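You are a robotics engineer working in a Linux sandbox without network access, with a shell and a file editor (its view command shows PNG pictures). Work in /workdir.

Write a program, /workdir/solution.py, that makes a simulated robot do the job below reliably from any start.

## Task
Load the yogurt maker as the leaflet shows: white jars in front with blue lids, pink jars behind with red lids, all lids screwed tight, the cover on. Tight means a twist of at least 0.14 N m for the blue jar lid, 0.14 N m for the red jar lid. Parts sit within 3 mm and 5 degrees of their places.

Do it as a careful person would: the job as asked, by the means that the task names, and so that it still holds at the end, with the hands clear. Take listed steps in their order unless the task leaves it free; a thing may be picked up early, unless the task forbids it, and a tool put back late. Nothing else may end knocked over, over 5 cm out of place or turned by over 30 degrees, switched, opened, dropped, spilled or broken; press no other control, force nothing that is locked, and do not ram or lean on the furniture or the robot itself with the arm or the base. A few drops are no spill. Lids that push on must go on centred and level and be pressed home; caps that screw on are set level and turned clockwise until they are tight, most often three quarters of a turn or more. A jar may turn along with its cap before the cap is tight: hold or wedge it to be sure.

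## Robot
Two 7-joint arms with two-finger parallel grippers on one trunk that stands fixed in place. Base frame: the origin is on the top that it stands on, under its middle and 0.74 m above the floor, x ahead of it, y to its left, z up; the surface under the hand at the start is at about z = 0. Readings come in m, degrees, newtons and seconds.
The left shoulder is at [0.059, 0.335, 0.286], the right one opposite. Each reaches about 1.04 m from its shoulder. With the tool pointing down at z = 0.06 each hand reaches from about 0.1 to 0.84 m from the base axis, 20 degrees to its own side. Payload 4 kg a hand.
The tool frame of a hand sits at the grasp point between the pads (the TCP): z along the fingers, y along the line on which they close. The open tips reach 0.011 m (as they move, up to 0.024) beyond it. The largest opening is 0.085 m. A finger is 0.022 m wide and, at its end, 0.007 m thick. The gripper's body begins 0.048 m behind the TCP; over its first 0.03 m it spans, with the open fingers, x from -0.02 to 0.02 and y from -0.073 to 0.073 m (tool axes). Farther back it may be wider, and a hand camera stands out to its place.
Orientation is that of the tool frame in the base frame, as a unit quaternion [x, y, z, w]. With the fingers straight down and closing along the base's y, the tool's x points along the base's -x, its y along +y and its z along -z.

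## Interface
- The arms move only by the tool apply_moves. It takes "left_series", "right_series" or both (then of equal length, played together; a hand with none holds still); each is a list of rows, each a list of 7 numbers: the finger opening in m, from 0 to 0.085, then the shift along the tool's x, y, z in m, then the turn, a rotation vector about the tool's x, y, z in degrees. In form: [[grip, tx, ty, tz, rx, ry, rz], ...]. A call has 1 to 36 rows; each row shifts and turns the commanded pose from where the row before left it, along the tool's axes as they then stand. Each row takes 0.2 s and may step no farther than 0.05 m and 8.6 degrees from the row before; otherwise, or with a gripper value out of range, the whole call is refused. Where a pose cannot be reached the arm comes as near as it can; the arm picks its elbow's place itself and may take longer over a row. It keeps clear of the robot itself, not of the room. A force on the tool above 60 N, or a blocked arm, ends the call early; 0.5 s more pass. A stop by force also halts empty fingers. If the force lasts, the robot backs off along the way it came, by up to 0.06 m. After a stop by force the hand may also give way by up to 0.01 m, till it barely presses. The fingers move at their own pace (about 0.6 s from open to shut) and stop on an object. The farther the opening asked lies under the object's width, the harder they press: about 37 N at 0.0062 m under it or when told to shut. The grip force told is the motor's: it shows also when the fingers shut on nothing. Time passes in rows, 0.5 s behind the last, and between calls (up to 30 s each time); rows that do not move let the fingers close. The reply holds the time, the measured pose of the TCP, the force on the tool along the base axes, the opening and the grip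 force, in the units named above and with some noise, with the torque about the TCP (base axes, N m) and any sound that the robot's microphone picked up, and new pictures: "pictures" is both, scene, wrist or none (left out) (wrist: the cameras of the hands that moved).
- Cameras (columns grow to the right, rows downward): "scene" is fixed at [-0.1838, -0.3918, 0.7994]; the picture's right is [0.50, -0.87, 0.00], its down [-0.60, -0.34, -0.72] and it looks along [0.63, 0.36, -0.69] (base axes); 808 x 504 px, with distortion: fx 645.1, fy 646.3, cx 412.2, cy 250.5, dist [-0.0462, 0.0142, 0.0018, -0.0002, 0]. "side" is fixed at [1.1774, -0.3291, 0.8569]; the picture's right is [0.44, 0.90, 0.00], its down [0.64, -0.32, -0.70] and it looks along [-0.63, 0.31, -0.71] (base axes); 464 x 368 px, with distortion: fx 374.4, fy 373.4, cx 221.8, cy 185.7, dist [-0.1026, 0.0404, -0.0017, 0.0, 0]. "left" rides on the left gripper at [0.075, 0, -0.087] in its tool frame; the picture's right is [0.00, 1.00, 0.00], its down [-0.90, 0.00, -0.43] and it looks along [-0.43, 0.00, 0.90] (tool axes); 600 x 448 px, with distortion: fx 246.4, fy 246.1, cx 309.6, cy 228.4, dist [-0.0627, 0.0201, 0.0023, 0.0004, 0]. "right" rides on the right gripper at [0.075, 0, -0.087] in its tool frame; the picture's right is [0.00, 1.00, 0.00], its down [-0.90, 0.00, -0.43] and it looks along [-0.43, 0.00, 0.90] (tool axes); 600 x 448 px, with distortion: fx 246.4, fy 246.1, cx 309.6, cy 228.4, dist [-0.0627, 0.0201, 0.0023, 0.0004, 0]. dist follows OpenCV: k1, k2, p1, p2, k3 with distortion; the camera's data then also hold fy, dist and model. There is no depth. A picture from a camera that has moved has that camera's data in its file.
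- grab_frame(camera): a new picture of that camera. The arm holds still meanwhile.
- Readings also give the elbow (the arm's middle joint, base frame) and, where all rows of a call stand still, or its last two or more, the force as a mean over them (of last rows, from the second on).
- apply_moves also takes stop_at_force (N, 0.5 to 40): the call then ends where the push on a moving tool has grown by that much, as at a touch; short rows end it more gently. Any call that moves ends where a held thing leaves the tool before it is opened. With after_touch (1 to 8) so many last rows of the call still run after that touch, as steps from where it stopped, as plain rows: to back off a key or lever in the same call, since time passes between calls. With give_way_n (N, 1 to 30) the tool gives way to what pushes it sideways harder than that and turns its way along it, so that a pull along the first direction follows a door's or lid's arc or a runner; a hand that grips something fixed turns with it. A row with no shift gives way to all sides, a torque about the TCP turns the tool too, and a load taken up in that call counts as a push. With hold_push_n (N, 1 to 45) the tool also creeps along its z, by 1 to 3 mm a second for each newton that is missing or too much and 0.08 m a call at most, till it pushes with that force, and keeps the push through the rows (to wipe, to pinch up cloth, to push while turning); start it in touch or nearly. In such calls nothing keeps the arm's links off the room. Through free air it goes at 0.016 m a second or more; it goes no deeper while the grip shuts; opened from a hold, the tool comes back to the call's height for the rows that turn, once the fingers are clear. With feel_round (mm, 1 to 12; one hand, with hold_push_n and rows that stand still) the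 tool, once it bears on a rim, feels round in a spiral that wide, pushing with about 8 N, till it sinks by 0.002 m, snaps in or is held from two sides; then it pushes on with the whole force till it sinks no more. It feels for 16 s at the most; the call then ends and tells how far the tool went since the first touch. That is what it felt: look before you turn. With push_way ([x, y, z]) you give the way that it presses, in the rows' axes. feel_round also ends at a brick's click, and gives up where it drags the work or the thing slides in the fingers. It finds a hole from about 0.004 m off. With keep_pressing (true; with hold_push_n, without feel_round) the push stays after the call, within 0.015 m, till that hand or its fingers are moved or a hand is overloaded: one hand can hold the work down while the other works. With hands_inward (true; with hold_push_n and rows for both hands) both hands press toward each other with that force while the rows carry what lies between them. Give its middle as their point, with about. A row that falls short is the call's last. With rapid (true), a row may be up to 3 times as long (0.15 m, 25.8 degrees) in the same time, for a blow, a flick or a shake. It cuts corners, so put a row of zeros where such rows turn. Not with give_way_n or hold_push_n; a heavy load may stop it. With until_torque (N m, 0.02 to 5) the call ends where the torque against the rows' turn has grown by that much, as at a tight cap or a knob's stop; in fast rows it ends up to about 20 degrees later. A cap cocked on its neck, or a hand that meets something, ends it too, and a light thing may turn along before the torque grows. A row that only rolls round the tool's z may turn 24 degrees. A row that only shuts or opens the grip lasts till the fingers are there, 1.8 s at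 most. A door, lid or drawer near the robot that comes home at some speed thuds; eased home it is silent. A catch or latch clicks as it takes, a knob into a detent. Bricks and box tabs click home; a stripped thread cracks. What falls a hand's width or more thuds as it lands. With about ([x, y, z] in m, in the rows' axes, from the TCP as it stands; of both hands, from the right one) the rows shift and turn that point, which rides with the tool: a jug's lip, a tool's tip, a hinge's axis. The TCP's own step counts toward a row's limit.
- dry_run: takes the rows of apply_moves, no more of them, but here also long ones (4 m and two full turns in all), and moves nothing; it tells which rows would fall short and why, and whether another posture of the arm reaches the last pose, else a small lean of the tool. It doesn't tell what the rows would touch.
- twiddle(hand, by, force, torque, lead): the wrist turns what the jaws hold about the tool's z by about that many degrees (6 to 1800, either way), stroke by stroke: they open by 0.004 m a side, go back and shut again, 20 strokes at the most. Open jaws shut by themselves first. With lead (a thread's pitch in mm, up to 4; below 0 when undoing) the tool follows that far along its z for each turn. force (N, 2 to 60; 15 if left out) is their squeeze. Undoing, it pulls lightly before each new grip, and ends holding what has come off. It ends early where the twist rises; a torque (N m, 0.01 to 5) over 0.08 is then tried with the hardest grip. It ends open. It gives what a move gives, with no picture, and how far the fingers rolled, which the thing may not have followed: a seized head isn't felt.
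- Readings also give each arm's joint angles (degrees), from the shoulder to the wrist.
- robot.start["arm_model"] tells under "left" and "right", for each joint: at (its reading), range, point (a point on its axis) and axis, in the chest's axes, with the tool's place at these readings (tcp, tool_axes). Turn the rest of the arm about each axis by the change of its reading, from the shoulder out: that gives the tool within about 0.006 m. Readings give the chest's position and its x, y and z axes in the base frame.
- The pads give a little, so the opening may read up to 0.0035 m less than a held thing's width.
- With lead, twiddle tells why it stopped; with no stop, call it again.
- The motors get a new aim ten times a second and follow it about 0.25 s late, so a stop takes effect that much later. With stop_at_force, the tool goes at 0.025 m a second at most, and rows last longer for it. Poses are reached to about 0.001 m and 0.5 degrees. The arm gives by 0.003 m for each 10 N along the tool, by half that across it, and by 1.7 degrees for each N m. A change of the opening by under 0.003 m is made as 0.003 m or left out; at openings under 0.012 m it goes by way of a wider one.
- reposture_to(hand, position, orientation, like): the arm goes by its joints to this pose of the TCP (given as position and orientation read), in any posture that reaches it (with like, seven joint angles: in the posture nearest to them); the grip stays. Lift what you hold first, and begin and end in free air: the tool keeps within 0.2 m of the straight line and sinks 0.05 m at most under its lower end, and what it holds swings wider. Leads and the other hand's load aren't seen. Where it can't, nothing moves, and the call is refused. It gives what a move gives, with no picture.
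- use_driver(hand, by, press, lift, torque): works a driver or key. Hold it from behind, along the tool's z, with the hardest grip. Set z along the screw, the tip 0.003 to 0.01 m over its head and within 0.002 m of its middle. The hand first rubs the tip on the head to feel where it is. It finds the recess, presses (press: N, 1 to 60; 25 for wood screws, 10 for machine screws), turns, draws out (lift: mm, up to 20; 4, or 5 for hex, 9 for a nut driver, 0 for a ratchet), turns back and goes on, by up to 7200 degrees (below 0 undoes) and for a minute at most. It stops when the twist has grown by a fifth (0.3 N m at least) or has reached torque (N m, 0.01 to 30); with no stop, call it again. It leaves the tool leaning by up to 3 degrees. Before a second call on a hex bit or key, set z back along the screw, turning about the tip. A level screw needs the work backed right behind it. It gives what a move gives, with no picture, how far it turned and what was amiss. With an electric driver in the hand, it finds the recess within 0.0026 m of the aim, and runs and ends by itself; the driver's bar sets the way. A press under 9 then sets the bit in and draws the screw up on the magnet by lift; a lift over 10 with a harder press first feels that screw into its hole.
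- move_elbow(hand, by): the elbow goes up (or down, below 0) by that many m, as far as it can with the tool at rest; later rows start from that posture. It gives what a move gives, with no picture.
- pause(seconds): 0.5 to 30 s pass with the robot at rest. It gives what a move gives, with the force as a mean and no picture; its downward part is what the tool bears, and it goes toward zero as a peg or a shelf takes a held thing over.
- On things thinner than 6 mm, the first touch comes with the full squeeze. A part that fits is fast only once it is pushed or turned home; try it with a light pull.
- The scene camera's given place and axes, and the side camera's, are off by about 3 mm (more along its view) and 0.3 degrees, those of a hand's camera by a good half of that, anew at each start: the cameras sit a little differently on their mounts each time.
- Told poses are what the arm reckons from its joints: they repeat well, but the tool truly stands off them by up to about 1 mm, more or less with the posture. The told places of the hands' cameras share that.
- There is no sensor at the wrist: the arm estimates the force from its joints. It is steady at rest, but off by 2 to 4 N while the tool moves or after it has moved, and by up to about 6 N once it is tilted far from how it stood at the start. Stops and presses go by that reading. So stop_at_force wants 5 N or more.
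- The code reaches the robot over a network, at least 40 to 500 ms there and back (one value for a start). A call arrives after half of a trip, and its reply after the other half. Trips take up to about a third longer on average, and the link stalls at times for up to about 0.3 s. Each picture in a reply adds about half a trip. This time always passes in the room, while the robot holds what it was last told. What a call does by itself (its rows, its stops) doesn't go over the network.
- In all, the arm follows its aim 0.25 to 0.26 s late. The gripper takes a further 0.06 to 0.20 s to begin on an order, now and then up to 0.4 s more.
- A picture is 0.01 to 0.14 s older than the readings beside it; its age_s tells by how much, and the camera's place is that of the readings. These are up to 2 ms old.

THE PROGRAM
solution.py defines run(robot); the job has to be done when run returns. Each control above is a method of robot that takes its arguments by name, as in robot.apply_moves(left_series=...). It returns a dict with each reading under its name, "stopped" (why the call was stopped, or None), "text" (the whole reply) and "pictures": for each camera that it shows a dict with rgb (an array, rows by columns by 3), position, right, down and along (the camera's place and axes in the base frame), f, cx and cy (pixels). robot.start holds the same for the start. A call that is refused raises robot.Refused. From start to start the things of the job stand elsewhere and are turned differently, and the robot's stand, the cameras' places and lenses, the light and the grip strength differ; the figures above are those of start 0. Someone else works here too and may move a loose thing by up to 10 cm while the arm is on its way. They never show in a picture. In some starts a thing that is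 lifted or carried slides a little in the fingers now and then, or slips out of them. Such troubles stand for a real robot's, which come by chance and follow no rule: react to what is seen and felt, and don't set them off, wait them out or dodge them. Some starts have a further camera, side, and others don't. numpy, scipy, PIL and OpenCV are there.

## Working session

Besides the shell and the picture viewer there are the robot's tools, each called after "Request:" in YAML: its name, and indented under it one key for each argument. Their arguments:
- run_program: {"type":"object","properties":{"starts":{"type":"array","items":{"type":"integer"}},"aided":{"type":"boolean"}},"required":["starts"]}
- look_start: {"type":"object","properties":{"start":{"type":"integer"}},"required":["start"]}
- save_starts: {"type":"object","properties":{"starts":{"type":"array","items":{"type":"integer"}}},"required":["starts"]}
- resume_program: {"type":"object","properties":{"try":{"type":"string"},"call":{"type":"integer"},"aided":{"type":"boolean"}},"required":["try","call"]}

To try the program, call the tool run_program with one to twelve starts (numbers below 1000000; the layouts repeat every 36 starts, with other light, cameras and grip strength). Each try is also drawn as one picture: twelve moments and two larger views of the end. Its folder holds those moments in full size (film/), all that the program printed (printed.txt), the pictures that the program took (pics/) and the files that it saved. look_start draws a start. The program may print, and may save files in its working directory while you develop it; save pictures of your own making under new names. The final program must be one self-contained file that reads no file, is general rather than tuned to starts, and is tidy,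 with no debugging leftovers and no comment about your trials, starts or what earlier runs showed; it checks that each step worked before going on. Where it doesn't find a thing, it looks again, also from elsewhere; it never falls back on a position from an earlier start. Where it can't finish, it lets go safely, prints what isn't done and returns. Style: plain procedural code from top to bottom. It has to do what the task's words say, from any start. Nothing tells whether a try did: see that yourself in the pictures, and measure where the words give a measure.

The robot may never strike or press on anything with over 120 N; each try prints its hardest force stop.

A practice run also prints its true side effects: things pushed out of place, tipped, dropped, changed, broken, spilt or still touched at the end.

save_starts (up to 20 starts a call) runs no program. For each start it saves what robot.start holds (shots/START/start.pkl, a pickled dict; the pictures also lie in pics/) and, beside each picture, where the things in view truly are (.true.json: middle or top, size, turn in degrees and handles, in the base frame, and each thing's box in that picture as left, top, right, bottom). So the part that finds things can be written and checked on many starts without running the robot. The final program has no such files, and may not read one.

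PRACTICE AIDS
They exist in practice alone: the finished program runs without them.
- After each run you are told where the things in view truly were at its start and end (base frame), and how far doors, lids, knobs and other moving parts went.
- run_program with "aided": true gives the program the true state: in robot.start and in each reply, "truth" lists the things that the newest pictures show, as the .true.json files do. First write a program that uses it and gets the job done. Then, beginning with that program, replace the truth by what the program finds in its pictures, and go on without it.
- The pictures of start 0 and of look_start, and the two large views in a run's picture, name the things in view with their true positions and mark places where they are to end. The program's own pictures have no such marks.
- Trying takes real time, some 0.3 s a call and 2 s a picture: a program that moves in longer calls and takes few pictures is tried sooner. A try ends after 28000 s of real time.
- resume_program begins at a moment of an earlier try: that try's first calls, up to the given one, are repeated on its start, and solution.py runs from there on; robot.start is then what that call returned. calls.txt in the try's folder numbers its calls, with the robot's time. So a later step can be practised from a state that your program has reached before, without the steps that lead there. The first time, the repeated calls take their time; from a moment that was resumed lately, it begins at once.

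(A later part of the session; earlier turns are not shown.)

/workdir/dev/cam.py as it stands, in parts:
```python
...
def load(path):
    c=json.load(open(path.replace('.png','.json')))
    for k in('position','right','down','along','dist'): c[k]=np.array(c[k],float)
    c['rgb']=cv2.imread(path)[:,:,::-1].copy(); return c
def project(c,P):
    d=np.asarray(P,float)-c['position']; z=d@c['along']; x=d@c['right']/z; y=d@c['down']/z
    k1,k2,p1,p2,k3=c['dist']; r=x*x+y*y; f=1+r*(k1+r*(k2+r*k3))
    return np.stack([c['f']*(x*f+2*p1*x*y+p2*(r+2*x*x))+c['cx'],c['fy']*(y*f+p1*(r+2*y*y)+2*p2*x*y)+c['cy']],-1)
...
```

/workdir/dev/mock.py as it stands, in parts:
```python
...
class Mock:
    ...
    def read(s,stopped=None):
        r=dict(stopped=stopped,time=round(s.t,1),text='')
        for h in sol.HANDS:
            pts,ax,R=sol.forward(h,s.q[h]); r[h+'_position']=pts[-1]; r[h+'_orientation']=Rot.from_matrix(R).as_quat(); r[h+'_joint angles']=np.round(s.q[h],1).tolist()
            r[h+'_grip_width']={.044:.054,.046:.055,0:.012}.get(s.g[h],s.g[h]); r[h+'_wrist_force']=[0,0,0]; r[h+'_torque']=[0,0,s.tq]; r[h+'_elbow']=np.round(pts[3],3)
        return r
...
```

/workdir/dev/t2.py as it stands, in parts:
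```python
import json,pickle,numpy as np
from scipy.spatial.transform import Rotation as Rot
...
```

Request:
run_program:
  starts: [1,4,7,10,14,17,20,23,26,30,32,71]
  aided: true

```text
start 1: the program ran to its end; ended at 69 s after 38 calls; force stops 0; side effects: none; picture: runs/020_start1/film.png
truly, at the start (base frame, m): yogurt maker base middle [0.54, 0.082, 0.027], turned -2.0 degrees; white yogurt jar middle [0.336, -0.062, 0.033], turned -92.0 degrees; white yogurt jar middle [0.305, 0.19, 0.033], turned 0.0 degrees; white yogurt jar middle [0.192, -0.138, 0.033], turned -8.0 degrees; pink yogurt jar middle [0.313, 0.104, 0.033], turned -16.0 degrees; pink yogurt jar middle [0.256, 0.002, 0.033], turned 4.0 degrees; pink yogurt jar middle [0.216, 0.132, 0.033], turned -18.0 degrees; clear cover middle [0.888, 0.08, 0.039], turned -3.0 degrees; blue jar lid middle [0.416, -0.117, 0.007], turned -16.0 degrees; blue jar lid middle [0.607, -0.088, 0.007], turned -26.0 degrees; blue jar lid middle [0.786, -0.163, 0.007], turned -21.0 degrees; red jar lid middle [0.52, -0.082, 0.007], turned -2.0 degrees; red jar lid middle [0.622, -0.184, 0.007], turned 31.0 degrees; red jar lid middle [0.89, -0.116, 0.007], turned -30.0 degrees; yogurt maker leaflet middle [0.557, 0.337, 0.133], turned 0.0 degrees
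truly, at the end (base frame, m): yogurt maker base middle [0.54, 0.082, 0.027], turned -2.0 degrees; white yogurt jar middle [0.336, -0.062, 0.033], turned -92.0 degrees; white yogurt jar middle [0.305, 0.19, 0.033], turned 0.0 degrees; white yogurt jar middle [0.192, -0.138, 0.033], turned -8.0 degrees; pink yogurt jar middle [0.313, 0.104, 0.033], turned -16.0 degrees; pink yogurt jar middle [0.256, 0.002, 0.033], turned 4.0 degrees; pink yogurt jar middle [0.216, 0.132, 0.033], turned -18.0 degrees; clear cover middle [0.888, 0.08, 0.039], turned -3.0 degrees; blue jar lid middle [0.416, -0.117, 0.007], turned -16.0 degrees; blue jar lid middle [0.607, -0.088, 0.007], turned -26.0 degrees; blue jar lid middle [0.786, -0.163, 0.007], turned -21.0 degrees; red jar lid middle [0.52, -0.082, 0.007], turned -2.0 degrees; red jar lid middle [0.622, -0.184, 0.007], turned 31.0 degrees; red jar lid middle [0.89, -0.116, 0.007], turned -30.0 degrees
      [3] TEXT right hand out of reach, approached as far as the arm can: row 1
      [8] TEXT right hand out of reach, approached as far as the arm can: row 1
      [11] TEXT left hand out of reach, approached as far as the arm can: row 1
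      [22] TEXT left hand out of reach, approached as far as the arm can: row 1
      [25] TEXT left hand out of reach, approached as far as the arm can: row 1
      [29] TEXT right hand out of reach, approached as far as the arm can: row 1
      [32] TEXT right hand out of reach, approached as far as the arm can: row 1
      [35] TEXT right hand out of reach, approached as far as the arm can: row 1
front look left 0 0.3
[[39.8, 53.2, -1.7, 58.8, -12.1, 59.2, 56.5], [-19.2, -13.0, 5.2, 87.5, 1.2, 80.2, -0.6]]

start 4: the program ran to its end; ended at 78 s after 38 calls; force stops 0; side effects: none; picture: runs/020_start4/film.png
truly, at the start (base frame, m): yogurt maker base middle [0.511, 0.077, 0.027], turned 1.0 degrees; white yogurt jar middle [0.293, -0.095, 0.033], turned 15.0 degrees; white yogurt jar middle [0.212, 0.13, 0.033], turned -11.0 degrees; white yogurt jar middle [0.115, -0.115, 0.033], turned 28.0 degrees; pink yogurt jar middle [0.315, 0.122, 0.033], turned -32.0 degrees; pink yogurt jar middle [0.199, -0.105, 0.033], turned 6.0 degrees; pink yogurt jar middle [0.17, 0.04, 0.033], turned -2.0 degrees; clear cover middle [0.814, 0.048, 0.039], turned -3.0 degrees; blue jar lid middle [0.388, -0.104, 0.007], turned 4.0 degrees; blue jar lid middle [0.557, -0.13, 0.007], turned -5.0 degrees; blue jar lid middle [0.681, -0.186, 0.007], turned 10.0 degrees; red jar lid middle [0.466, -0.09, 0.007], turned -4.0 degrees; red jar lid middle [0.706, -0.1, 0.007], turned 25.0 degrees; red jar lid middle [0.789, -0.13, 0.007], turned 179.0 degrees; yogurt maker leaflet middle [0.6, 0.312, 0.133], turned -4.0 degrees
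truly, at the end (base frame, m): yogurt maker base middle [0.511, 0.077, 0.027], turned 1.0 degrees; white yogurt jar middle [0.293, -0.095, 0.033], turned 15.0 degrees; white yogurt jar middle [0.212, 0.13, 0.033], turned -11.0 degrees; white yogurt jar middle [0.115, -0.115, 0.033], turned 28.0 degrees; pink yogurt jar middle [0.315, 0.122, 0.033], turned -32.0 degrees; pink yogurt jar middle [0.199, -0.105, 0.033], turned 6.0 degrees; pink yogurt jar middle [0.17, 0.04, 0.033], turned -2.0 degrees; clear cover middle [0.814, 0.048, 0.039], turned -3.0 degrees; blue jar lid middle [0.388, -0.104, 0.007], turned 4.0 degrees; blue jar lid middle [0.557, -0.13, 0.007], turned -5.0 degrees; blue jar lid middle [0.681, -0.186, 0.007], turned 10.0 degrees; red jar lid middle [0.466, -0.09, 0.007], turned -4.0 degrees; red jar lid middle [0.706, -0.1, 0.007], turned 25.0 degrees; red jar lid middle [0.789, -0.13, 0.007], turned 179.0 degrees
      [2] TEXT right hand out of reach, approached as far as the arm can: row 1
      [7] TEXT right hand out of reach, approached as far as the arm can: row 1
      [10] TEXT left hand out of reach, approached as far as the arm can: row 1
      [21] TEXT left hand out of reach, approached as far as the arm can: row 1
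      [24] TEXT left hand out of reach, approached as far as the arm can: row 1
      [25] TEXT left hand out of reach, approached as far as the arm can: row 1
      [29] TEXT right hand out of reach, approached as far as the arm can: row 1
      [32] TEXT right hand out of reach, approached as far as the arm can: row 1
      [35] TEXT right hand out of reach, approached as far as the arm can: row 1
front look left 0 0.3
[[45.5, 51.1, 6.6, 63.1, -19.2, 57.1, 56.5], [-3.2, -13.6, 15.5, 87.7, 6.1, 80.5, -5.6]]

start 7: the program ran to its end; ended at 39 s after 21 calls; force stops 0; side effects: none; picture: runs/020_start7/film.png
truly, at the start (base frame, m): yogurt maker base middle [0.502, 0.073, 0.027], turned 7.0 degrees; white yogurt jar middle [0.294, -0.096, 0.033], turned 16.0 degrees; white yogurt jar middle [0.26, 0.195, 0.033], turned -12.0 degrees; white yogurt jar middle [0.121, -0.13, 0.033], turned 29.0 degrees; pink yogurt jar middle [0.301, 0.002, 0.033], turned 15.0 degrees; pink yogurt jar middle [0.183, -0.016, 0.033], turned -8.0 degrees; pink yogurt jar middle [0.146, 0.151, 0.033], turned -16.0 degrees; clear cover middle [0.788, 0.084, 0.039], turned -4.0 degrees; blue jar lid middle [0.373, -0.097, 0.007], turned 6.0 degrees; blue jar lid middle [0.55, -0.11, 0.007], turned 179.0 degrees; blue jar lid middle [0.737, -0.161, 0.007], turned 7.0 degrees; red jar lid middle [0.463, -0.132, 0.007], turned -66.0 degrees; red jar lid middle [0.637, -0.114, 0.007], turned 14.0 degrees; red jar lid middle [0.822, -0.138, 0.007], turned -26.0 degrees; yogurt maker leaflet middle [0.563, 0.294, 0.133], turned 0.0 degrees
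truly, at the end (base frame, m): yogurt maker base middle [0.502, 0.073, 0.027], turned 7.0 degrees; white yogurt jar middle [0.294, -0.096, 0.033], turned 16.0 degrees; white yogurt jar middle [0.26, 0.195, 0.033], turned -12.0 degrees; white yogurt jar middle [0.121, -0.13, 0.033], turned 29.0 degrees; pink yogurt jar middle [0.301, 0.002, 0.033], turned 15.0 degrees; pink yogurt jar middle [0.183, -0.016, 0.033], turned -8.0 degrees; pink yogurt jar middle [0.146, 0.151, 0.033], turned -16.0 degrees; clear cover middle [0.788, 0.084, 0.039], turned -4.0 degrees; blue jar lid middle [0.373, -0.097, 0.007], turned 6.0 degrees; blue jar lid middle [0.55, -0.11, 0.007], turned 179.0 degrees; blue jar lid middle [0.737, -0.161, 0.007], turned 7.0 degrees; red jar lid middle [0.463, -0.132, 0.007], turned -66.0 degrees; red jar lid middle [0.637, -0.114, 0.007], turned 14.0 degrees; red jar lid middle [0.822, -0.138, 0.007], turned -26.0 degrees; yogurt maker leaflet middle [0.563, 0.294, 0.133], turned 0.0 degrees
      [1] TEXT right hand out of reach, approached as far as the arm can: row 1
      [20] TEXT left hand out of reach, approached as far as the arm can: row 1
      [21] TEXT left hand out of reach, approached as far as the arm can: row 1
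Not done: the left arm finds no way to its resting place
[[43.1, 30.6, 22.0, 77.6, -11.6, 73.8, -89.9], [-13.8, -12.8, 8.5, 87.1, 3.1, 80.6, -2.4]]

start 10: the program ran to its end; ended at 45 s after 21 calls; force stops 0; side effects: none; picture: runs/020_start10/film.png
truly, at the start (base frame, m): yogurt maker base middle [0.386, 0.087, 0.027], turned -1.0 degrees; white yogurt jar middle [0.191, -0.006, 0.033], turned -9.0 degrees; white yogurt jar middle [0.128, 0.11, 0.033], turned 1.0 degrees; white yogurt jar middle [0.084, -0.115, 0.033], turned 26.0 degrees; pink yogurt jar middle [0.206, 0.12, 0.033], turned 4.0 degrees; pink yogurt jar middle [0.179, -0.107, 0.033], turned 30.0 degrees; pink yogurt jar middle [0.045, 0.144, 0.033], turned 38.0 degrees; clear cover middle [0.673, 0.054, 0.039], turned -1.0 degrees; blue jar lid middle [0.266, -0.104, 0.007], turned -95.0 degrees; blue jar lid middle [0.458, -0.094, 0.007], turned -1.0 degrees; blue jar lid middle [0.635, -0.129, 0.007], turned -9.0 degrees; red jar lid middle [0.359, -0.127, 0.007], turned 17.0 degrees; red jar lid middle [0.452, -0.171, 0.007], turned -6.0 degrees; red jar lid middle [0.752, -0.119, 0.007], turned 9.0 degrees; yogurt maker leaflet middle [0.466, 0.315, 0.133], turned 4.0 degrees
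truly, at the end (base frame, m): yogurt maker base middle [0.386, 0.087, 0.027], turned -1.0 degrees; white yogurt jar middle [0.191, -0.006, 0.033], turned -9.0 degrees; white yogurt jar middle [0.128, 0.11, 0.033], turned 1.0 degrees; white yogurt jar middle [0.084, -0.115, 0.033], turned 26.0 degrees; pink yogurt jar middle [0.206, 0.12, 0.033], turned 4.0 degrees; pink yogurt jar middle [0.179, -0.107, 0.033], turned 30.0 degrees; pink yogurt jar middle [0.045, 0.144, 0.033], turned 38.0 degrees; clear cover middle [0.673, 0.054, 0.039], turned -1.0 degrees; blue jar lid middle [0.266, -0.104, 0.007], turned -95.0 degrees; blue jar lid middle [0.458, -0.094, 0.007], turned -1.0 degrees; blue jar lid middle [0.635, -0.129, 0.007], turned -9.0 degrees; red jar lid middle [0.359, -0.127, 0.007], turned 17.0 degrees; red jar lid middle [0.452, -0.171, 0.007], turned -6.0 degrees; red jar lid middle [0.752, -0.119, 0.007], turned 9.0 degrees; yogurt maker leaflet middle [0.466, 0.315, 0.133], turned 4.0 degrees
      [1] TEXT right hand out of reach, approached as far as the arm can: row 1
      [6] TEXT right hand out of reach, approached as far as the arm can: row 1
      [21] TEXT left hand out of reach, approached as far as the arm can: row 1
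Not done: the left arm finds no way to its resting place
[[59.5, 17.7, 30.5, 98.3, -9.7, 66.8, -89.0], [-37.4, -12.0, -7.5, 86.3, -3.5, 80.8, 4.9]]

start 14: the program ran to its end; ended at 66 s after 35 calls; force stops 0; side effects: none; picture: runs/020_start14/film.png
truly, at the start (base frame, m): yogurt maker base middle [0.453, -0.16, 0.027], turned -41.0 degrees; white yogurt jar middle [0.226, -0.12, 0.033], turned -54.0 degrees; white yogurt jar middle [0.26, 0.03, 0.033], turned -25.0 degrees; white yogurt jar middle [0.102, 0.052, 0.033], turned -15.0 degrees; pink yogurt jar middle [0.347, 0.0, 0.033], turned -49.0 degrees; pink yogurt jar middle [0.126, -0.136, 0.033], turned -26.0 degrees; pink yogurt jar middle [0.177, 0.113, 0.033], turned -63.0 degrees; clear cover middle [0.696, -0.377, 0.039], turned -43.0 degrees; blue jar lid middle [0.245, -0.21, 0.007], turned -40.0 degrees; blue jar lid middle [0.376, -0.332, 0.007], turned -39.0 degrees; blue jar lid middle [0.347, -0.442, 0.007], turned -15.0 degrees; red jar lid middle [0.323, -0.252, 0.007], turned -41.0 degrees; red jar lid middle [0.491, -0.422, 0.007], turned -36.0 degrees; red jar lid middle [0.61, -0.533, 0.007], turned -11.0 degrees; yogurt maker leaflet middle [0.584, 0.068, 0.133], turned -53.0 degrees
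truly, at the end (base frame, m): yogurt maker base middle [0.453, -0.16, 0.027], turned -41.0 degrees; white yogurt jar middle [0.226, -0.12, 0.033], turned -54.0 degrees; white yogurt jar middle [0.26, 0.03, 0.033], turned -25.0 degrees; white yogurt jar middle [0.102, 0.052, 0.033], turned -15.0 degrees; pink yogurt jar middle [0.347, 0.0, 0.033], turned -49.0 degrees; pink yogurt jar middle [0.126, -0.136, 0.033], turned -26.0 degrees; pink yogurt jar middle [0.177, 0.113, 0.033], turned -63.0 degrees; clear cover middle [0.696, -0.377, 0.039], turned -43.0 degrees; blue jar lid middle [0.245, -0.21, 0.007], turned -40.0 degrees; blue jar lid middle [0.376, -0.332, 0.007], turned -39.0 degrees; blue jar lid middle [0.347, -0.442, 0.007], turned -15.0 degrees; red jar lid middle [0.323, -0.252, 0.007], turned -41.0 degrees; red jar lid middle [0.491, -0.422, 0.007], turned -36.0 degrees; red jar lid middle [0.61, -0.533, 0.007], turned -11.0 degrees
      [2] TEXT right hand out of reach, approached as far as the arm can: row 1
      [7] TEXT right hand out of reach, approached as far as the arm can: row 1
      [16] TEXT left hand out of reach, approached as far as the arm can: row 1
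      [23] TEXT left hand out of reach, approached as far as the arm can: row 1
      [25] TEXT right hand out of reach, approached as far as the arm can: row 1
front look left 0 0.6
      [33] TEXT left hand out of reach, approached as far as the arm can: row 1
[[67.0, 60.7, 6.2, 42.0, -20.3, 72.1, 72.1], [-35.9, -12.0, -6.1, 86.5, -3.5, 80.8, 4.6]]

start 17: the program ran to its end; ended at 76 s after 34 calls; force stops 0; side effects: none; picture: runs/020_start17/film.png
truly, at the start (base frame, m): yogurt maker base middle [0.435, -0.241, 0.027], turned -88.0 degrees; white yogurt jar middle [0.316, -0.058, 0.033], turned -84.0 degrees; white yogurt jar middle [0.518, 0.037, 0.033], turned -91.0 degrees; white yogurt jar middle [0.239, 0.066, 0.033], turned -107.0 degrees; pink yogurt jar middle [0.545, -0.053, 0.033], turned -92.0 degrees; pink yogurt jar middle [0.209, -0.038, 0.033], turned -63.0 degrees; pink yogurt jar middle [0.382, 0.124, 0.033], turned -93.0 degrees; clear cover middle [0.438, -0.566, 0.039], turned -83.0 degrees; blue jar lid middle [0.255, -0.147, 0.007], turned -101.0 degrees; blue jar lid middle [0.226, -0.31, 0.007], turned -118.0 degrees; blue jar lid middle [0.196, -0.478, 0.007], turned -103.0 degrees; red jar lid middle [0.247, -0.225, 0.007], turned -93.0 degrees; red jar lid middle [0.285, -0.464, 0.007], turned -69.0 degrees; red jar lid middle [0.242, -0.613, 0.007], turned -66.0 degrees; yogurt maker leaflet middle [0.674, -0.335, 0.133], turned -85.0 degrees
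truly, at the end (base frame, m): yogurt maker base middle [0.435, -0.241, 0.027], turned -88.0 degrees; white yogurt jar middle [0.316, -0.058, 0.033], turned -84.0 degrees; white yogurt jar middle [0.518, 0.037, 0.033], turned -91.0 degrees; white yogurt jar middle [0.239, 0.066, 0.033], turned -107.0 degrees; pink yogurt jar middle [0.545, -0.053, 0.033], turned -92.0 degrees; pink yogurt jar middle [0.209, -0.038, 0.033], turned -63.0 degrees; pink yogurt jar middle [0.382, 0.124, 0.033], turned -93.0 degrees; clear cover middle [0.438, -0.566, 0.039], turned -83.0 degrees; blue jar lid middle [0.255, -0.147, 0.007], turned -101.0 degrees; blue jar lid middle [0.226, -0.31, 0.007], turned -118.0 degrees; blue jar lid middle [0.196, -0.478, 0.007], turned -103.0 degrees; red jar lid middle [0.247, -0.225, 0.007], turned -93.0 degrees; red jar lid middle [0.285, -0.464, 0.007], turned -69.0 degrees; red jar lid middle [0.242, -0.613, 0.007], turned -66.0 degrees; yogurt maker leaflet middle [0.674, -0.335, 0.133], turned -85.0 degrees
      [19] TEXT left hand out of reach, approached as far as the arm can: row 1
      [22] TEXT left hand out of reach, approached as far as the arm can: row 1
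      [30] TEXT right hand out of reach, approached as far as the arm can: row 1
front look left 2 1.9
      [32] TEXT left hand out of reach, approached as far as the arm can: row 1
[[58.0, 54.3, -18.6, 55.1, 0.9, 76.9, 107.9], [-14.6, -12.5, 8.7, 87.1, 2.3, 80.3, -1.3]]

start 20: the program ran to its end; ended at 75 s after 35 calls; force stops 0; side effects: none; picture: runs/020_start20/film.png
truly, at the start (base frame, m): yogurt maker base middle [0.55, 0.095, 0.027], turned 2.0 degrees; white yogurt jar middle [0.355, -0.016, 0.033], turned 172.0 degrees; white yogurt jar middle [0.262, 0.051, 0.033], turned -8.0 degrees; white yogurt jar middle [0.185, -0.057, 0.033], turned -30.0 degrees; pink yogurt jar middle [0.36, 0.188, 0.033], turned -23.0 degrees; pink yogurt jar middle [0.353, -0.102, 0.033], turned 26.0 degrees; pink yogurt jar middle [0.172, 0.154, 0.033], turned 27.0 degrees; clear cover middle [0.83, 0.087, 0.039], turned 5.0 degrees; blue jar lid middle [0.447, -0.092, 0.007], turned -10.0 degrees; blue jar lid middle [0.608, -0.109, 0.007], turned 11.0 degrees; blue jar lid middle [0.768, -0.143, 0.007], turned 3.0 degrees; red jar lid middle [0.525, -0.095, 0.007], turned 0.0 degrees; red jar lid middle [0.69, -0.136, 0.007], turned -4.0 degrees; red jar lid middle [0.867, -0.13, 0.007], turned 6.0 degrees; yogurt maker leaflet middle [0.629, 0.334, 0.133], turned -3.0 degrees
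truly, at the end (base frame, m): yogurt maker base middle [0.55, 0.095, 0.027], turned 2.0 degrees; white yogurt jar middle [0.355, -0.016, 0.033], turned 172.0 degrees; white yogurt jar middle [0.262, 0.051, 0.033], turned -8.0 degrees; white yogurt jar middle [0.185, -0.057, 0.033], turned -30.0 degrees; pink yogurt jar middle [0.36, 0.188, 0.033], turned -23.0 degrees; pink yogurt jar middle [0.353, -0.102, 0.033], turned 26.0 degrees; pink yogurt jar middle [0.172, 0.154, 0.033], turned 27.0 degrees; clear cover middle [0.83, 0.087, 0.039], turned 5.0 degrees; blue jar lid middle [0.447, -0.092, 0.007], turned -10.0 degrees; blue jar lid middle [0.608, -0.109, 0.007], turned 11.0 degrees; blue jar lid middle [0.768, -0.143, 0.007], turned 3.0 degrees; red jar lid middle [0.525, -0.095, 0.007], turned 0.0 degrees; red jar lid middle [0.69, -0.136, 0.007], turned -4.0 degrees; red jar lid middle [0.867, -0.13, 0.007], turned 6.0 degrees
      [21] TEXT left hand out of reach, approached as far as the arm can: row 1
      [22] TEXT left hand out of reach, approached as far as the arm can: row 1
      [26] TEXT right hand out of reach, approached as far as the arm can: row 1
      [29] TEXT right hand out of reach, approached as far as the arm can: row 1
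      [32] TEXT right hand out of reach, approached as far as the arm can: row 1
front look left 0 0.3
[[39.3, 54.4, 1.4, 56.2, -14.0, 60.4, 55.4], [3.7, -14.0, 19.8, 87.7, 8.5, 80.5, -8.0]]

start 23: the program ran to its end; ended at 63 s after 33 calls; force stops 0; side effects: none; picture: runs/020_start23/film.png
truly, at the start (base frame, m): yogurt maker base middle [0.474, -0.157, 0.027], turned -39.0 degrees; white yogurt jar middle [0.28, -0.08, 0.033], turned -57.0 degrees; white yogurt jar middle [0.322, 0.088, 0.033], turned -23.0 degrees; white yogurt jar middle [0.102, 0.016, 0.033], turned -41.0 degrees; pink yogurt jar middle [0.338, -0.029, 0.033], turned -44.0 degrees; pink yogurt jar middle [0.145, -0.078, 0.033], turned -23.0 degrees; pink yogurt jar middle [0.265, 0.184, 0.033], turned -17.0 degrees; clear cover middle [0.704, -0.372, 0.039], turned -39.0 degrees; blue jar lid middle [0.245, -0.25, 0.007], turned -55.0 degrees; blue jar lid middle [0.393, -0.324, 0.007], turned -22.0 degrees; blue jar lid middle [0.42, -0.502, 0.007], turned -69.0 degrees; red jar lid middle [0.339, -0.262, 0.007], turned -45.0 degrees; red jar lid middle [0.476, -0.42, 0.007], turned -15.0 degrees; red jar lid middle [0.577, -0.469, 0.007], turned -51.0 degrees; yogurt maker leaflet middle [0.57, 0.101, 0.133], turned -39.0 degrees
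truly, at the end (base frame, m): yogurt maker base middle [0.474, -0.157, 0.027], turned -39.0 degrees; white yogurt jar middle [0.28, -0.08, 0.033], turned -57.0 degrees; white yogurt jar middle [0.322, 0.088, 0.033], turned -23.0 degrees; white yogurt jar middle [0.102, 0.016, 0.033], turned -41.0 degrees; pink yogurt jar middle [0.338, -0.029, 0.033], turned -44.0 degrees; pink yogurt jar middle [0.145, -0.078, 0.033], turned -23.0 degrees; pink yogurt jar middle [0.265, 0.184, 0.033], turned -17.0 degrees; clear cover middle [0.704, -0.372, 0.039], turned -39.0 degrees; blue jar lid middle [0.245, -0.25, 0.007], turned -55.0 degrees; blue jar lid middle [0.393, -0.324, 0.007], turned -22.0 degrees; blue jar lid middle [0.42, -0.502, 0.007], turned -69.0 degrees; red jar lid middle [0.339, -0.262, 0.007], turned -45.0 degrees; red jar lid middle [0.476, -0.42, 0.007], turned -15.0 degrees; red jar lid middle [0.577, -0.469, 0.007], turned -51.0 degrees
      [1] TEXT right hand out of reach, approached as far as the arm can: row 1
      [18] TEXT left hand out of reach, approached as far as the arm can: row 1
      [21] TEXT left hand out of reach, approached as far as the arm can: row 1
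      [23] TEXT right hand out of reach, approached as far as the arm can: row 1
front look left 0 0.7
      [31] TEXT left hand out of reach, approached as far as the arm can: row 1
[[57.5, 65.7, -22.4, 34.1, 7.5, 75.0, 61.6], [-34.6, -12.3, -5.0, 86.8, -3.2, 80.7, 4.1]]

start 26: the program ran to its end; ended at 66 s after 35 calls; force stops 0; side effects: none; picture: runs/020_start26/film.png
truly, at the start (base frame, m): yogurt maker base middle [0.6, 0.091, 0.027], turned -1.0 degrees; white yogurt jar middle [0.41, -0.041, 0.033], turned -14.0 degrees; white yogurt jar middle [0.311, 0.157, 0.033], turned 13.0 degrees; white yogurt jar middle [0.228, -0.031, 0.033], turned -27.0 degrees; pink yogurt jar middle [0.369, 0.067, 0.033], turned -27.0 degrees; pink yogurt jar middle [0.376, -0.144, 0.033], turned -5.0 degrees; pink yogurt jar middle [0.228, 0.092, 0.033], turned 19.0 degrees; clear cover middle [0.941, 0.082, 0.039], turned -1.0 degrees; blue jar lid middle [0.49, -0.108, 0.007], turned 1.0 degrees; blue jar lid middle [0.662, -0.091, 0.007], turned -53.0 degrees; blue jar lid middle [0.738, -0.18, 0.007], turned 17.0 degrees; red jar lid middle [0.566, -0.059, 0.007], turned 12.0 degrees; red jar lid middle [0.788, -0.099, 0.007], turned 5.0 degrees; red jar lid middle [0.907, -0.056, 0.007], turned -16.0 degrees; yogurt maker leaflet middle [0.539, 0.332, 0.133], turned 1.0 degrees
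truly, at the end (base frame, m): yogurt maker base middle [0.6, 0.091, 0.027], turned -1.0 degrees; white yogurt jar middle [0.41, -0.041, 0.033], turned -14.0 degrees; white yogurt jar middle [0.311, 0.157, 0.033], turned 13.0 degrees; white yogurt jar middle [0.228, -0.031, 0.033], turned -27.0 degrees; pink yogurt jar middle [0.369, 0.067, 0.033], turned -27.0 degrees; pink yogurt jar middle [0.376, -0.144, 0.033], turned -5.0 degrees; pink yogurt jar middle [0.228, 0.092, 0.033], turned 19.0 degrees; clear cover middle [0.941, 0.082, 0.039], turned -1.0 degrees; blue jar lid middle [0.49, -0.108, 0.007], turned 1.0 degrees; blue jar lid middle [0.662, -0.091, 0.007], turned -53.0 degrees; blue jar lid middle [0.738, -0.18, 0.007], turned 17.0 degrees; red jar lid middle [0.566, -0.059, 0.007], turned 12.0 degrees; red jar lid middle [0.788, -0.099, 0.007], turned 5.0 degrees; red jar lid middle [0.907, -0.056, 0.007], turned -16.0 degrees
      [3] TEXT right hand out of reach, approached as far as the arm can: row 1
      [22] TEXT left hand out of reach, approached as far as the arm can: row 1
      [23] TEXT left hand out of reach, approached as far as the arm can: row 1
      [29] TEXT right hand out of reach, approached as far as the arm can: row 1
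      [32] TEXT right hand out of reach, approached as far as the arm can: row 1
front look left 0 0.4
[[37.5, 60.3, 2.8, 43.2, -16.1, 68.5, 59.4], [-21.2, -12.5, 3.9, 87.4, 0.6, 79.9, 0.4]]

start 30: the program ran to its end; ended at 64 s after 31 calls; force stops 0; side effects: none; picture: runs/020_start30/film.png
truly, at the start (base frame, m): yogurt maker base middle [0.399, -0.27, 0.027], turned -90.0 degrees; white yogurt jar middle [0.281, -0.058, 0.033], turned 82.0 degrees; white yogurt jar middle [0.449, 0.033, 0.033], turned -55.0 degrees; white yogurt jar middle [0.191, 0.048, 0.033], turned -111.0 degrees; pink yogurt jar middle [0.443, -0.091, 0.033], turned -84.0 degrees; pink yogurt jar middle [0.347, 0.068, 0.033], turned -83.0 degrees; pink yogurt jar middle [0.476, 0.13, 0.033], turned -112.0 degrees; clear cover middle [0.42, -0.567, 0.039], turned -86.0 degrees; blue jar lid middle [0.23, -0.141, 0.007], turned -99.0 degrees; blue jar lid middle [0.244, -0.316, 0.007], turned -85.0 degrees; blue jar lid middle [0.268, -0.471, 0.007], turned -81.0 degrees; red jar lid middle [0.232, -0.221, 0.007], turned 178.0 degrees; red jar lid middle [0.255, -0.395, 0.007], turned -90.0 degrees; red jar lid middle [0.16, -0.536, 0.007], turned -60.0 degrees; yogurt maker leaflet middle [0.643, -0.151, 0.133], turned -91.0 degrees
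truly, at the end (base frame, m): yogurt maker base middle [0.399, -0.27, 0.027], turned -90.0 degrees; white yogurt jar middle [0.281, -0.058, 0.033], turned 82.0 degrees; white yogurt jar middle [0.449, 0.033, 0.033], turned -55.0 degrees; white yogurt jar middle [0.191, 0.048, 0.033], turned -111.0 degrees; pink yogurt jar middle [0.443, -0.091, 0.033], turned -84.0 degrees; pink yogurt jar middle [0.347, 0.068, 0.033], turned -83.0 degrees; pink yogurt jar middle [0.476, 0.13, 0.033], turned -112.0 degrees; clear cover middle [0.42, -0.567, 0.039], turned -86.0 degrees; blue jar lid middle [0.23, -0.141, 0.007], turned -99.0 degrees; blue jar lid middle [0.244, -0.316, 0.007], turned -85.0 degrees; blue jar lid middle [0.268, -0.471, 0.007], turned -81.0 degrees; red jar lid middle [0.232, -0.221, 0.007], turned 178.0 degrees; red jar lid middle [0.255, -0.395, 0.007], turned -90.0 degrees; red jar lid middle [0.16, -0.536, 0.007], turned -60.0 degrees; yogurt maker leaflet middle [0.643, -0.151, 0.133], turned -91.0 degrees
      [13] TEXT left hand out of reach, approached as far as the arm can: row 1
      [20] TEXT left hand out of reach, approached as far as the arm can: row 1
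front look left 10 3.1
      [29] TEXT left hand out of reach, approached as far as the arm can: row 1
[[71.4, 53.3, 6.6, 54.7, -16.4, 83.2, 136.6], [-54.4, -12.8, -18.6, 86.7, -8.7, 80.7, 9.9]]

start 32: the program ran to its end; ended at 74 s after 34 calls; force stops 0; side effects: none; picture: runs/020_start32/film.png
truly, at the start (base frame, m): yogurt maker base middle [0.365, -0.1, 0.027], turned -90.0 degrees; white yogurt jar middle [0.272, 0.088, 0.033], turned -82.0 degrees; white yogurt jar middle [0.466, 0.12, 0.033], turned -108.0 degrees; white yogurt jar middle [0.255, 0.293, 0.033], turned -96.0 degrees; pink yogurt jar middle [0.377, 0.096, 0.033], turned -97.0 degrees; pink yogurt jar middle [0.149, 0.155, 0.033], turned -77.0 degrees; pink yogurt jar middle [0.338, 0.317, 0.033], turned -110.0 degrees; clear cover middle [0.393, -0.441, 0.039], turned -87.0 degrees; blue jar lid middle [0.126, -0.096, 0.007], turned -94.0 degrees; blue jar lid middle [0.214, -0.169, 0.007], turned -98.0 degrees; blue jar lid middle [0.151, -0.321, 0.007], turned -97.0 degrees; red jar lid middle [0.227, -0.09, 0.007], turned -92.0 degrees; red jar lid middle [0.247, -0.286, 0.007], turned -79.0 degrees; red jar lid middle [0.234, -0.408, 0.007], turned -118.0 degrees; yogurt maker leaflet middle [0.637, -0.054, 0.133], turned -88.0 degrees
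truly, at the end (base frame, m): yogurt maker base middle [0.365, -0.1, 0.027], turned -90.0 degrees; white yogurt jar middle [0.272, 0.088, 0.033], turned -82.0 degrees; white yogurt jar middle [0.466, 0.12, 0.033], turned -108.0 degrees; white yogurt jar middle [0.255, 0.293, 0.033], turned -96.0 degrees; pink yogurt jar middle [0.377, 0.096, 0.033], turned -97.0 degrees; pink yogurt jar middle [0.149, 0.155, 0.033], turned -77.0 degrees; pink yogurt jar middle [0.338, 0.317, 0.033], turned -110.0 degrees; clear cover middle [0.393, -0.441, 0.039], turned -87.0 degrees; blue jar lid middle [0.126, -0.096, 0.007], turned -94.0 degrees; blue jar lid middle [0.214, -0.169, 0.007], turned -98.0 degrees; blue jar lid middle [0.151, -0.321, 0.007], turned -97.0 degrees; red jar lid middle [0.227, -0.09, 0.007], turned -92.0 degrees; red jar lid middle [0.247, -0.286, 0.007], turned -79.0 degrees; red jar lid middle [0.234, -0.408, 0.007], turned -118.0 degrees
      [2] TEXT right hand out of reach, approached as far as the arm can: row 1
      [17] TEXT left hand out of reach, approached as far as the arm can: row 1
      [22] TEXT left hand out of reach, approached as far as the arm can: row 1
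      [28] TEXT right hand out of reach, approached as far as the arm can: row 1
front look left 0 1.0
      [32] TEXT left hand out of reach, approached as far as the arm can: row 1
[[70.7, 32.8, -1.3, 101.7, -17.3, 51.5, 119.6], [-39.5, -12.2, -8.6, 86.6, -4.5, 80.7, 5.5]]

start 71: the program ran to its end; ended at 70 s after 35 calls; force stops 0; side effects: none; picture: runs/020_start71/film.png
truly, at the start (base frame, m): yogurt maker base middle [0.616, 0.098, 0.027], turned -177.0 degrees; white yogurt jar middle [0.4, -0.006, 0.033], turned -8.0 degrees; white yogurt jar middle [0.328, 0.178, 0.033], turned 3.0 degrees; white yogurt jar middle [0.368, -0.134, 0.033], turned -16.0 degrees; pink yogurt jar middle [0.4, 0.094, 0.033], turned 7.0 degrees; pink yogurt jar middle [0.307, 0.018, 0.033], turned -7.0 degrees; pink yogurt jar middle [0.221, 0.19, 0.033], turned 24.0 degrees; clear cover middle [0.928, 0.075, 0.039], turned 3.0 degrees; blue jar lid middle [0.48, -0.113, 0.007], turned -52.0 degrees; blue jar lid middle [0.661, -0.081, 0.007], turned 6.0 degrees; blue jar lid middle [0.694, -0.205, 0.007], turned -101.0 degrees; red jar lid middle [0.579, -0.093, 0.007], turned -18.0 degrees; red jar lid middle [0.748, -0.119, 0.007], turned 17.0 degrees; red jar lid middle [0.941, -0.086, 0.007], turned 18.0 degrees; yogurt maker leaflet middle [0.619, 0.325, 0.133], turned 3.0 degrees
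truly, at the end (base frame, m): yogurt maker base middle [0.616, 0.098, 0.027], turned -177.0 degrees; white yogurt jar middle [0.4, -0.006, 0.033], turned -8.0 degrees; white yogurt jar middle [0.328, 0.178, 0.033], turned 3.0 degrees; white yogurt jar middle [0.368, -0.134, 0.033], turned -16.0 degrees; pink yogurt jar middle [0.4, 0.094, 0.033], turned 7.0 degrees; pink yogurt jar middle [0.307, 0.018, 0.033], turned -7.0 degrees; pink yogurt jar middle [0.221, 0.19, 0.033], turned 24.0 degrees; clear cover middle [0.928, 0.075, 0.039], turned 3.0 degrees; blue jar lid middle [0.48, -0.113, 0.007], turned -52.0 degrees; blue jar lid middle [0.661, -0.081, 0.007], turned 6.0 degrees; blue jar lid middle [0.694, -0.205, 0.007], turned -101.0 degrees; red jar lid middle [0.579, -0.093, 0.007], turned -18.0 degrees; red jar lid middle [0.748, -0.119, 0.007], turned 17.0 degrees; red jar lid middle [0.941, -0.086, 0.007], turned 18.0 degrees
      [2] TEXT right hand out of reach, approached as far as the arm can: row 1
      [9] TEXT left hand out of reach, approached as far as the arm can: row 1
      [20] TEXT left hand out of reach, approached as far as the arm can: row 1
      [23] TEXT left hand out of reach, approached as far as the arm can: row 1
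      [29] TEXT right hand out of reach, approached as far as the arm can: row 1
      [32] TEXT right hand out of reach, approached as far as the arm can: row 1
front look left 0 0.5
[[34.4, 64.3, -1.8, 34.7, -10.5, 72.1, 54.2], [1.6, -13.5, 19.4, 87.5, 7.1, 80.7, -6.0]]
```

```bash
cd /workdir; cat > dev/data.py <<'EOF'
import pickle,glob,os,numpy as np,cv2
KINDS = {"yogurt maker base": "base", "white yogurt jar": "white jar", "pink yogurt jar": "pink jar",
         "blue jar lid": "blue lid", "red jar lid": "red lid", "clear cover": "cover", "yogurt maker leaflet": "leaflet"}
def things(T): return [dict(kind=KINDS[t["name"]], place=np.r_[t["centre"][:2], t["foot_top_z"][0]], yaw=float(t["yaw"]), well=None, tilt=t["tilt"]) for t in T if t["name"] in KINDS]
def shots(run):
    """yield (index, hand, picture dict with rgb, last reading with poses, truth things, held)"""
    D=pickle.load(open(run+'/log.pkl','rb')); last=None
    for i,e in enumerate(D['log']):
        r=e['reply']
        if 'left_position' in r: last=r
        for h in('right','left'):
            f=f'{run}/pics/{i:03d}_{h}.png'
            if h in r['cams'] and os.path.exists(f):
                yield i,h,dict(r['cams'][h],rgb=cv2.imread(f)[:,:,::-1].copy()),last,things(r.get('truth') or []),e['held']
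def start(run):
    D=pickle.load(open(run+'/log.pkl','rb')); return dict(D['log'][0]['reply'],arm_model=D['arm_model'])
EOF
cat > dev/t1.py <<'EOF'
import sys; sys.path.insert(0,'dev')
from data import *; import cam
acc={}
for run in sorted(glob.glob('runs/020_*')+glob.glob('runs/015_*')):
    for i,h,p,last,T,held in shots(run):
        if i>40: break
        c={k:(np.array(v) if k!='model' else v) for k,v in p.items()}
        L=np.log(cv2.GaussianBlur(p['rgb'].astype(np.float32),(0,0),1)+4); rg=L[...,0]-L[...,1]; bg=L[...,2]-L[...,1]
        tab=(rg<0.0)&(bg<-.12)&(L[...,1]>np.log(50))
        ref=np.array([np.median(rg[tab]),np.median(bg[tab]),np.median(L[...,1][tab])])
        acc.setdefault('ref',[]).append(np.r_[ref,ref])
        def add(n,P):
            uv=cam.project(c,P)
            if (P-c['position'])@c['along']>0.05 and 5<uv[0]<595 and 5<uv[1]<255:
                u,v=uv.round().astype(int); x=np.array([rg[v,u],bg[v,u],L[v,u,1]]); acc.setdefault(n,[]).append(np.r_[x,x-ref])
        for t in T:
            a=np.radians(t['yaw']); R=np.array([[np.cos(a),-np.sin(a),0],[np.sin(a),np.cos(a),0],[0,0,1]])
            k=t['kind']; P=t['place']
            d=c['position']-P; d[2]=0; d/=np.linalg.norm(d)
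            if 'lid' in k: add(k,P+[0,0,.014]); add('table',P+d*.045)
            if 'jar' in k: add(k,P+[0,0,.047]); add(k+' side',P+d*.02+[0,0,.02])
            if k=='base':
                add('deck',P+[0,0,.048]); add('well',P+R@[0,.038,.048])
                for s in(1,-1): add('rim',P+R@[0,s*.09,.054])
            if k=='cover': add('handle',P+[0,0,.076]); add('cover',P+R@[.08,0,.056]); add('cover',P+R@[-.08,0,.056])
            if k=='leaflet':
                for x in(-.2,.2): add('paper',P+R@[x,0,.133]); add('paper',P+R@[x,-.06,.05])
np.set_printoptions(precision=2,suppress=True,linewidth=200)
for k,v in acc.items():
    v=np.array(v); q=np.percentile(v,[3,20,50,80,97],axis=0)
    print('%-14s'%k,len(v),'rg',q[:,0],'bg',q[:,1],'| n rg',q[:,3],'bg',q[:,4],'l',q[:,5])
EOF
python3 dev/t1.py
```

```text
ref            67 rg [-0.18 -0.13 -0.1  -0.09 -0.02] bg [-0.34 -0.31 -0.26 -0.23 -0.17] | n rg [-0.18 -0.13 -0.1  -0.09 -0.02] bg [-0.34 -0.31 -0.26 -0.23 -0.17] l [4.6  4.76 4.89 4.99 5.14]
blue lid       92 rg [-0.43 -0.37 -0.17  0.01  0.37] bg [-0.48 -0.28 -0.05  0.41  0.47] | n rg [-0.3  -0.26 -0.02  0.12  0.45] bg [-0.22 -0.    0.19  0.68  0.72] l [-0.67 -0.36 -0.14  0.2   0.49]
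table          239 rg [-0.2  -0.12 -0.08  0.04  0.44] bg [-0.54 -0.3  -0.25 -0.18  0.02] | n rg [-0.05 -0.01  0.01  0.15  0.49] bg [-0.24 -0.02  0.01  0.06  0.3 ] l [-0.77 -0.31 -0.03  0.15  0.47]
red lid        96 rg [-0.16 -0.06  0.36  1.25  1.44] bg [-0.61 -0.28 -0.16 -0.09 -0.04] | n rg [-0.03  0.01  0.42  1.37  1.56] bg [-0.29  0.    0.1   0.15  0.23] l [-1.3  -0.88 -0.32  0.18  0.51]
deck           57 rg [-0.2  -0.03  0.04  0.07  0.28] bg [-0.42 -0.28 -0.08 -0.06  0.04] | n rg [-0.04  0.03  0.15  0.18  0.37] bg [-0.23  0.01  0.18  0.2   0.29] l [-0.72 -0.06  0.46  0.55  0.68]
well           56 rg [-0.18 -0.09  0.1   0.16  0.22] bg [-0.36 -0.29 -0.18 -0.1   0.07] | n rg [-0.05 -0.    0.22  0.27  0.32] bg [-0.11 -0.02  0.08  0.14  0.3 ] l [-1.08 -0.49 -0.16  0.08  0.47]
rim            106 rg [-0.25 -0.15 -0.09  0.05  0.2 ] bg [-0.37 -0.27 -0.05  0.25  0.34] | n rg [-0.09 -0.05  0.    0.15  0.3 ] bg [-0.11  0.01  0.22  0.5   0.57] l [-0.91 -0.59 -0.28  0.09  0.43]
white jar      74 rg [-0.15 -0.01  0.02  0.07  0.14] bg [-0.3  -0.12 -0.06 -0.03  0.01] | n rg [-0.02  0.06  0.14  0.16  0.2 ] bg [-0.    0.16  0.2   0.23  0.29] l [-0.59  0.14  0.5   0.6   0.71]
white jar side 85 rg [-0.14 -0.05  0.01  0.06  0.13] bg [-0.31 -0.26 -0.2  -0.1  -0.03] | n rg [-0.03  0.06  0.12  0.14  0.22] bg [-0.06  0.01  0.07  0.16  0.21] l [-0.33 -0.02  0.09  0.31  0.6 ]
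pink jar       75 rg [-0.19 -0.1   0.18  0.32  0.4 ] bg [-0.32 -0.2  -0.04  0.01  0.08] | n rg [-0.03 -0.    0.31  0.41  0.5 ] bg [-0.05  0.05  0.24  0.27  0.35] l [-0.36 -0.05  0.16  0.38  0.52]
pink jar side  93 rg [-0.15 -0.08  0.27  0.36  0.42] bg [-0.37 -0.22 -0.13 -0.05  0.14] | n rg [-0.02  0.01  0.38  0.46  0.49] bg [-0.05  0.02  0.14  0.21  0.43] l [-0.54 -0.36 -0.19  0.04  0.54]
paper          70 rg [-0.18 -0.09  0.02  0.07  0.11] bg [-0.31 -0.23 -0.11 -0.04 -0.02] | n rg [-0.02  0.01  0.14  0.17  0.2 ] bg [-0.03  0.02  0.16  0.21  0.24] l [-0.27  0.08  0.3   0.51  0.61]
handle         18 rg [-0.23 -0.15 -0.07  0.05  0.1 ] bg [-0.28 -0.25 -0.16  0.21  0.34] | n rg [-0.11 -0.02  0.    0.14  0.2 ] bg [-0.01  0.01  0.1   0.52  0.62] l [-0.8  -0.44 -0.05  0.09  0.41]
cover          44 rg [-0.14 -0.11 -0.05  0.04  0.36] bg [-0.5  -0.31 -0.22 -0.05  0.01] | n rg [-0.04 -0.01  0.06  0.16  0.48] bg [-0.26 -0.02  0.05  0.21  0.28] l [-0.4  -0.13  0.06  0.26  0.53]
```

```bash
cd /workdir; ls runs/020_start1/pics | grep png | tr '\n' ' '; grep grab runs/020_start1/calls.txt | cut -d' ' -f1 | tr '\n' ' '; cat runs/020_start1/pics/000_left.json | tr -d ' \n'; echo; python3 - <<'EOF'
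import re
p='/workdir/dev/data.py'; s=open(p).read()
s=s.replace("""    D=pickle.load(open(run+'/log.pkl','rb')); last=None
""","""    D=pickle.load(open(run+'/log.pkl','rb')); last=None
    files={h:sorted(glob.glob(f'{run}/pics/*_{h}.png')) for h in('left','right')}
""")
s=s.replace("""            f=f'{run}/pics/{i:03d}_{h}.png'
            if h in r['cams'] and os.path.exists(f):
""","""            if h in r['cams'] and files[h]:
                f=files[h].pop(0); assert np.allclose(json.load(open(f[:-3]+'json'))['position'],r['cams'][h]['position'],atol=1e-3)
""").replace("import pickle,","import json,pickle,").replace("rgb=cv2","file=f,rgb=cv2")
open(p,'w').write(s)
EOF
sed -i "s/if k!='model'/if k not in('model','file')/" dev/t1.py; python3 dev/t1.py
```

```text
000_left.png 000_right.png 000_scene.png 000_side.png 006_right.png 008_right.png 011_right.png 015_left.png 018_left.png 020_left.png 023_left.png 025_left.png 029_left.png 035_right.png 039_right.png 042_right.png 048_left.png 5 7 10 13 15 17 19 21 24 28 31 34 38 {"position":[0.3683,0.1175,0.4097],"right":[0.0002,1.0,-0.0004],"down":[0.9031,-0.0001,0.4294],"along":[0.4294,-0.0005,-0.9031],"f":246.4,"cx":309.6,"cy":228.4,"fy":246.1,"dist":[-0.0627,0.0201,0.0023,0.0004,0],"model":"radial","age_s":0.034}
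ref            236 rg [-0.19 -0.13 -0.1  -0.08 -0.03] bg [-0.34 -0.3  -0.26 -0.23 -0.18] | n rg [-0.19 -0.13 -0.1  -0.08 -0.03] bg [-0.34 -0.3  -0.26 -0.23 -0.18] l [4.62 4.79 4.9  5.   5.16]
blue lid       327 rg [-0.45 -0.38 -0.3  -0.17 -0.05] bg [0.13 0.27 0.36 0.42 0.46] | n rg [-0.31 -0.27 -0.2  -0.07  0.05] bg [0.41 0.53 0.63 0.68 0.72] l [-0.63 -0.33 -0.2  -0.02  0.27]
table          794 rg [-0.19 -0.12 -0.09 -0.05  0.04] bg [-0.35 -0.29 -0.25 -0.2   0.08] | n rg [-0.03 -0.    0.01  0.03  0.15] bg [-0.07 -0.01  0.01  0.04  0.36] l [-0.6  -0.16 -0.02  0.07  0.19]
red lid        317 rg [0.41 0.79 1.21 1.33 1.47] bg [-0.24 -0.19 -0.13 -0.09 -0.03] | n rg [0.53 0.89 1.33 1.43 1.56] bg [0.06 0.1  0.13 0.17 0.21] l [-1.24 -0.94 -0.8  -0.29  0.1 ]
deck           167 rg [-0.02  0.01  0.04  0.06  0.1 ] bg [-0.12 -0.1  -0.07 -0.05 -0.01] | n rg [0.05 0.13 0.15 0.17 0.18] bg [0.15 0.17 0.19 0.21 0.25] l [0.32 0.44 0.52 0.61 0.73]
well           167 rg [0.03 0.11 0.14 0.17 0.22] bg [-0.31 -0.22 -0.18 -0.13 -0.09] | n rg [0.2  0.22 0.25 0.26 0.29] bg [-0.02  0.05  0.1   0.12  0.14] l [-0.95 -0.42 -0.12  0.02  0.13]
rim            310 rg [-0.25 -0.18 -0.12 -0.03  0.04] bg [-0.1   0.07  0.18  0.28  0.35] | n rg [-0.1  -0.07 -0.02  0.05  0.13] bg [0.17 0.34 0.45 0.53 0.59] l [-0.94 -0.73 -0.47 -0.17  0.08]
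white jar      229 rg [-0.03 -0.    0.02  0.05  0.09] bg [-0.12 -0.07 -0.05 -0.03  0.  ] | n rg [0.04 0.1  0.13 0.15 0.17] bg [0.16 0.19 0.21 0.24 0.28] l [0.36 0.47 0.56 0.64 0.74]
white jar side 265 rg [-0.06 -0.01  0.02  0.05  0.12] bg [-0.29 -0.25 -0.21 -0.14 -0.08] | n rg [0.09 0.11 0.12 0.14 0.17] bg [-0.01  0.02  0.06  0.1   0.18] l [-0.19 -0.05  0.06  0.23  0.41]
pink jar       237 rg [0.07 0.18 0.25 0.3  0.38] bg [-0.07 -0.04 -0.01  0.01  0.07] | n rg [0.16 0.29 0.36 0.4  0.49] bg [0.19 0.23 0.25 0.27 0.29] l [-0.    0.22  0.33  0.4   0.5 ]
pink jar side  283 rg [0.19 0.27 0.33 0.38 0.41] bg [-0.2  -0.17 -0.12 -0.06 -0.  ] | n rg [0.32 0.39 0.43 0.46 0.49] bg [0.08 0.11 0.14 0.18 0.23] l [-0.58 -0.45 -0.31 -0.13  0.22]
paper          188 rg [-0.02  0.03  0.05  0.08  0.19] bg [-0.16 -0.11 -0.07 -0.03  0.01] | n rg [0.09 0.14 0.16 0.18 0.26] bg [0.13 0.16 0.19 0.23 0.25] l [-0.15  0.09  0.33  0.51  0.62]
handle         57 rg [-0.32 -0.24 -0.21 -0.18 -0.14] bg [0.21 0.26 0.32 0.35 0.38] | n rg [-0.15 -0.13 -0.11 -0.1  -0.04] bg [0.5  0.56 0.59 0.62 0.64] l [-0.89 -0.59 -0.53 -0.46 -0.34]
cover          147 rg [-0.13 -0.08 -0.06 -0.03  0.02] bg [-0.13 -0.1  -0.06 -0.02  0.04] | n rg [0.02 0.04 0.05 0.07 0.08] bg [0.16 0.18 0.2  0.24 0.29] l [-0.18 -0.09 -0.02  0.04  0.11]
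```

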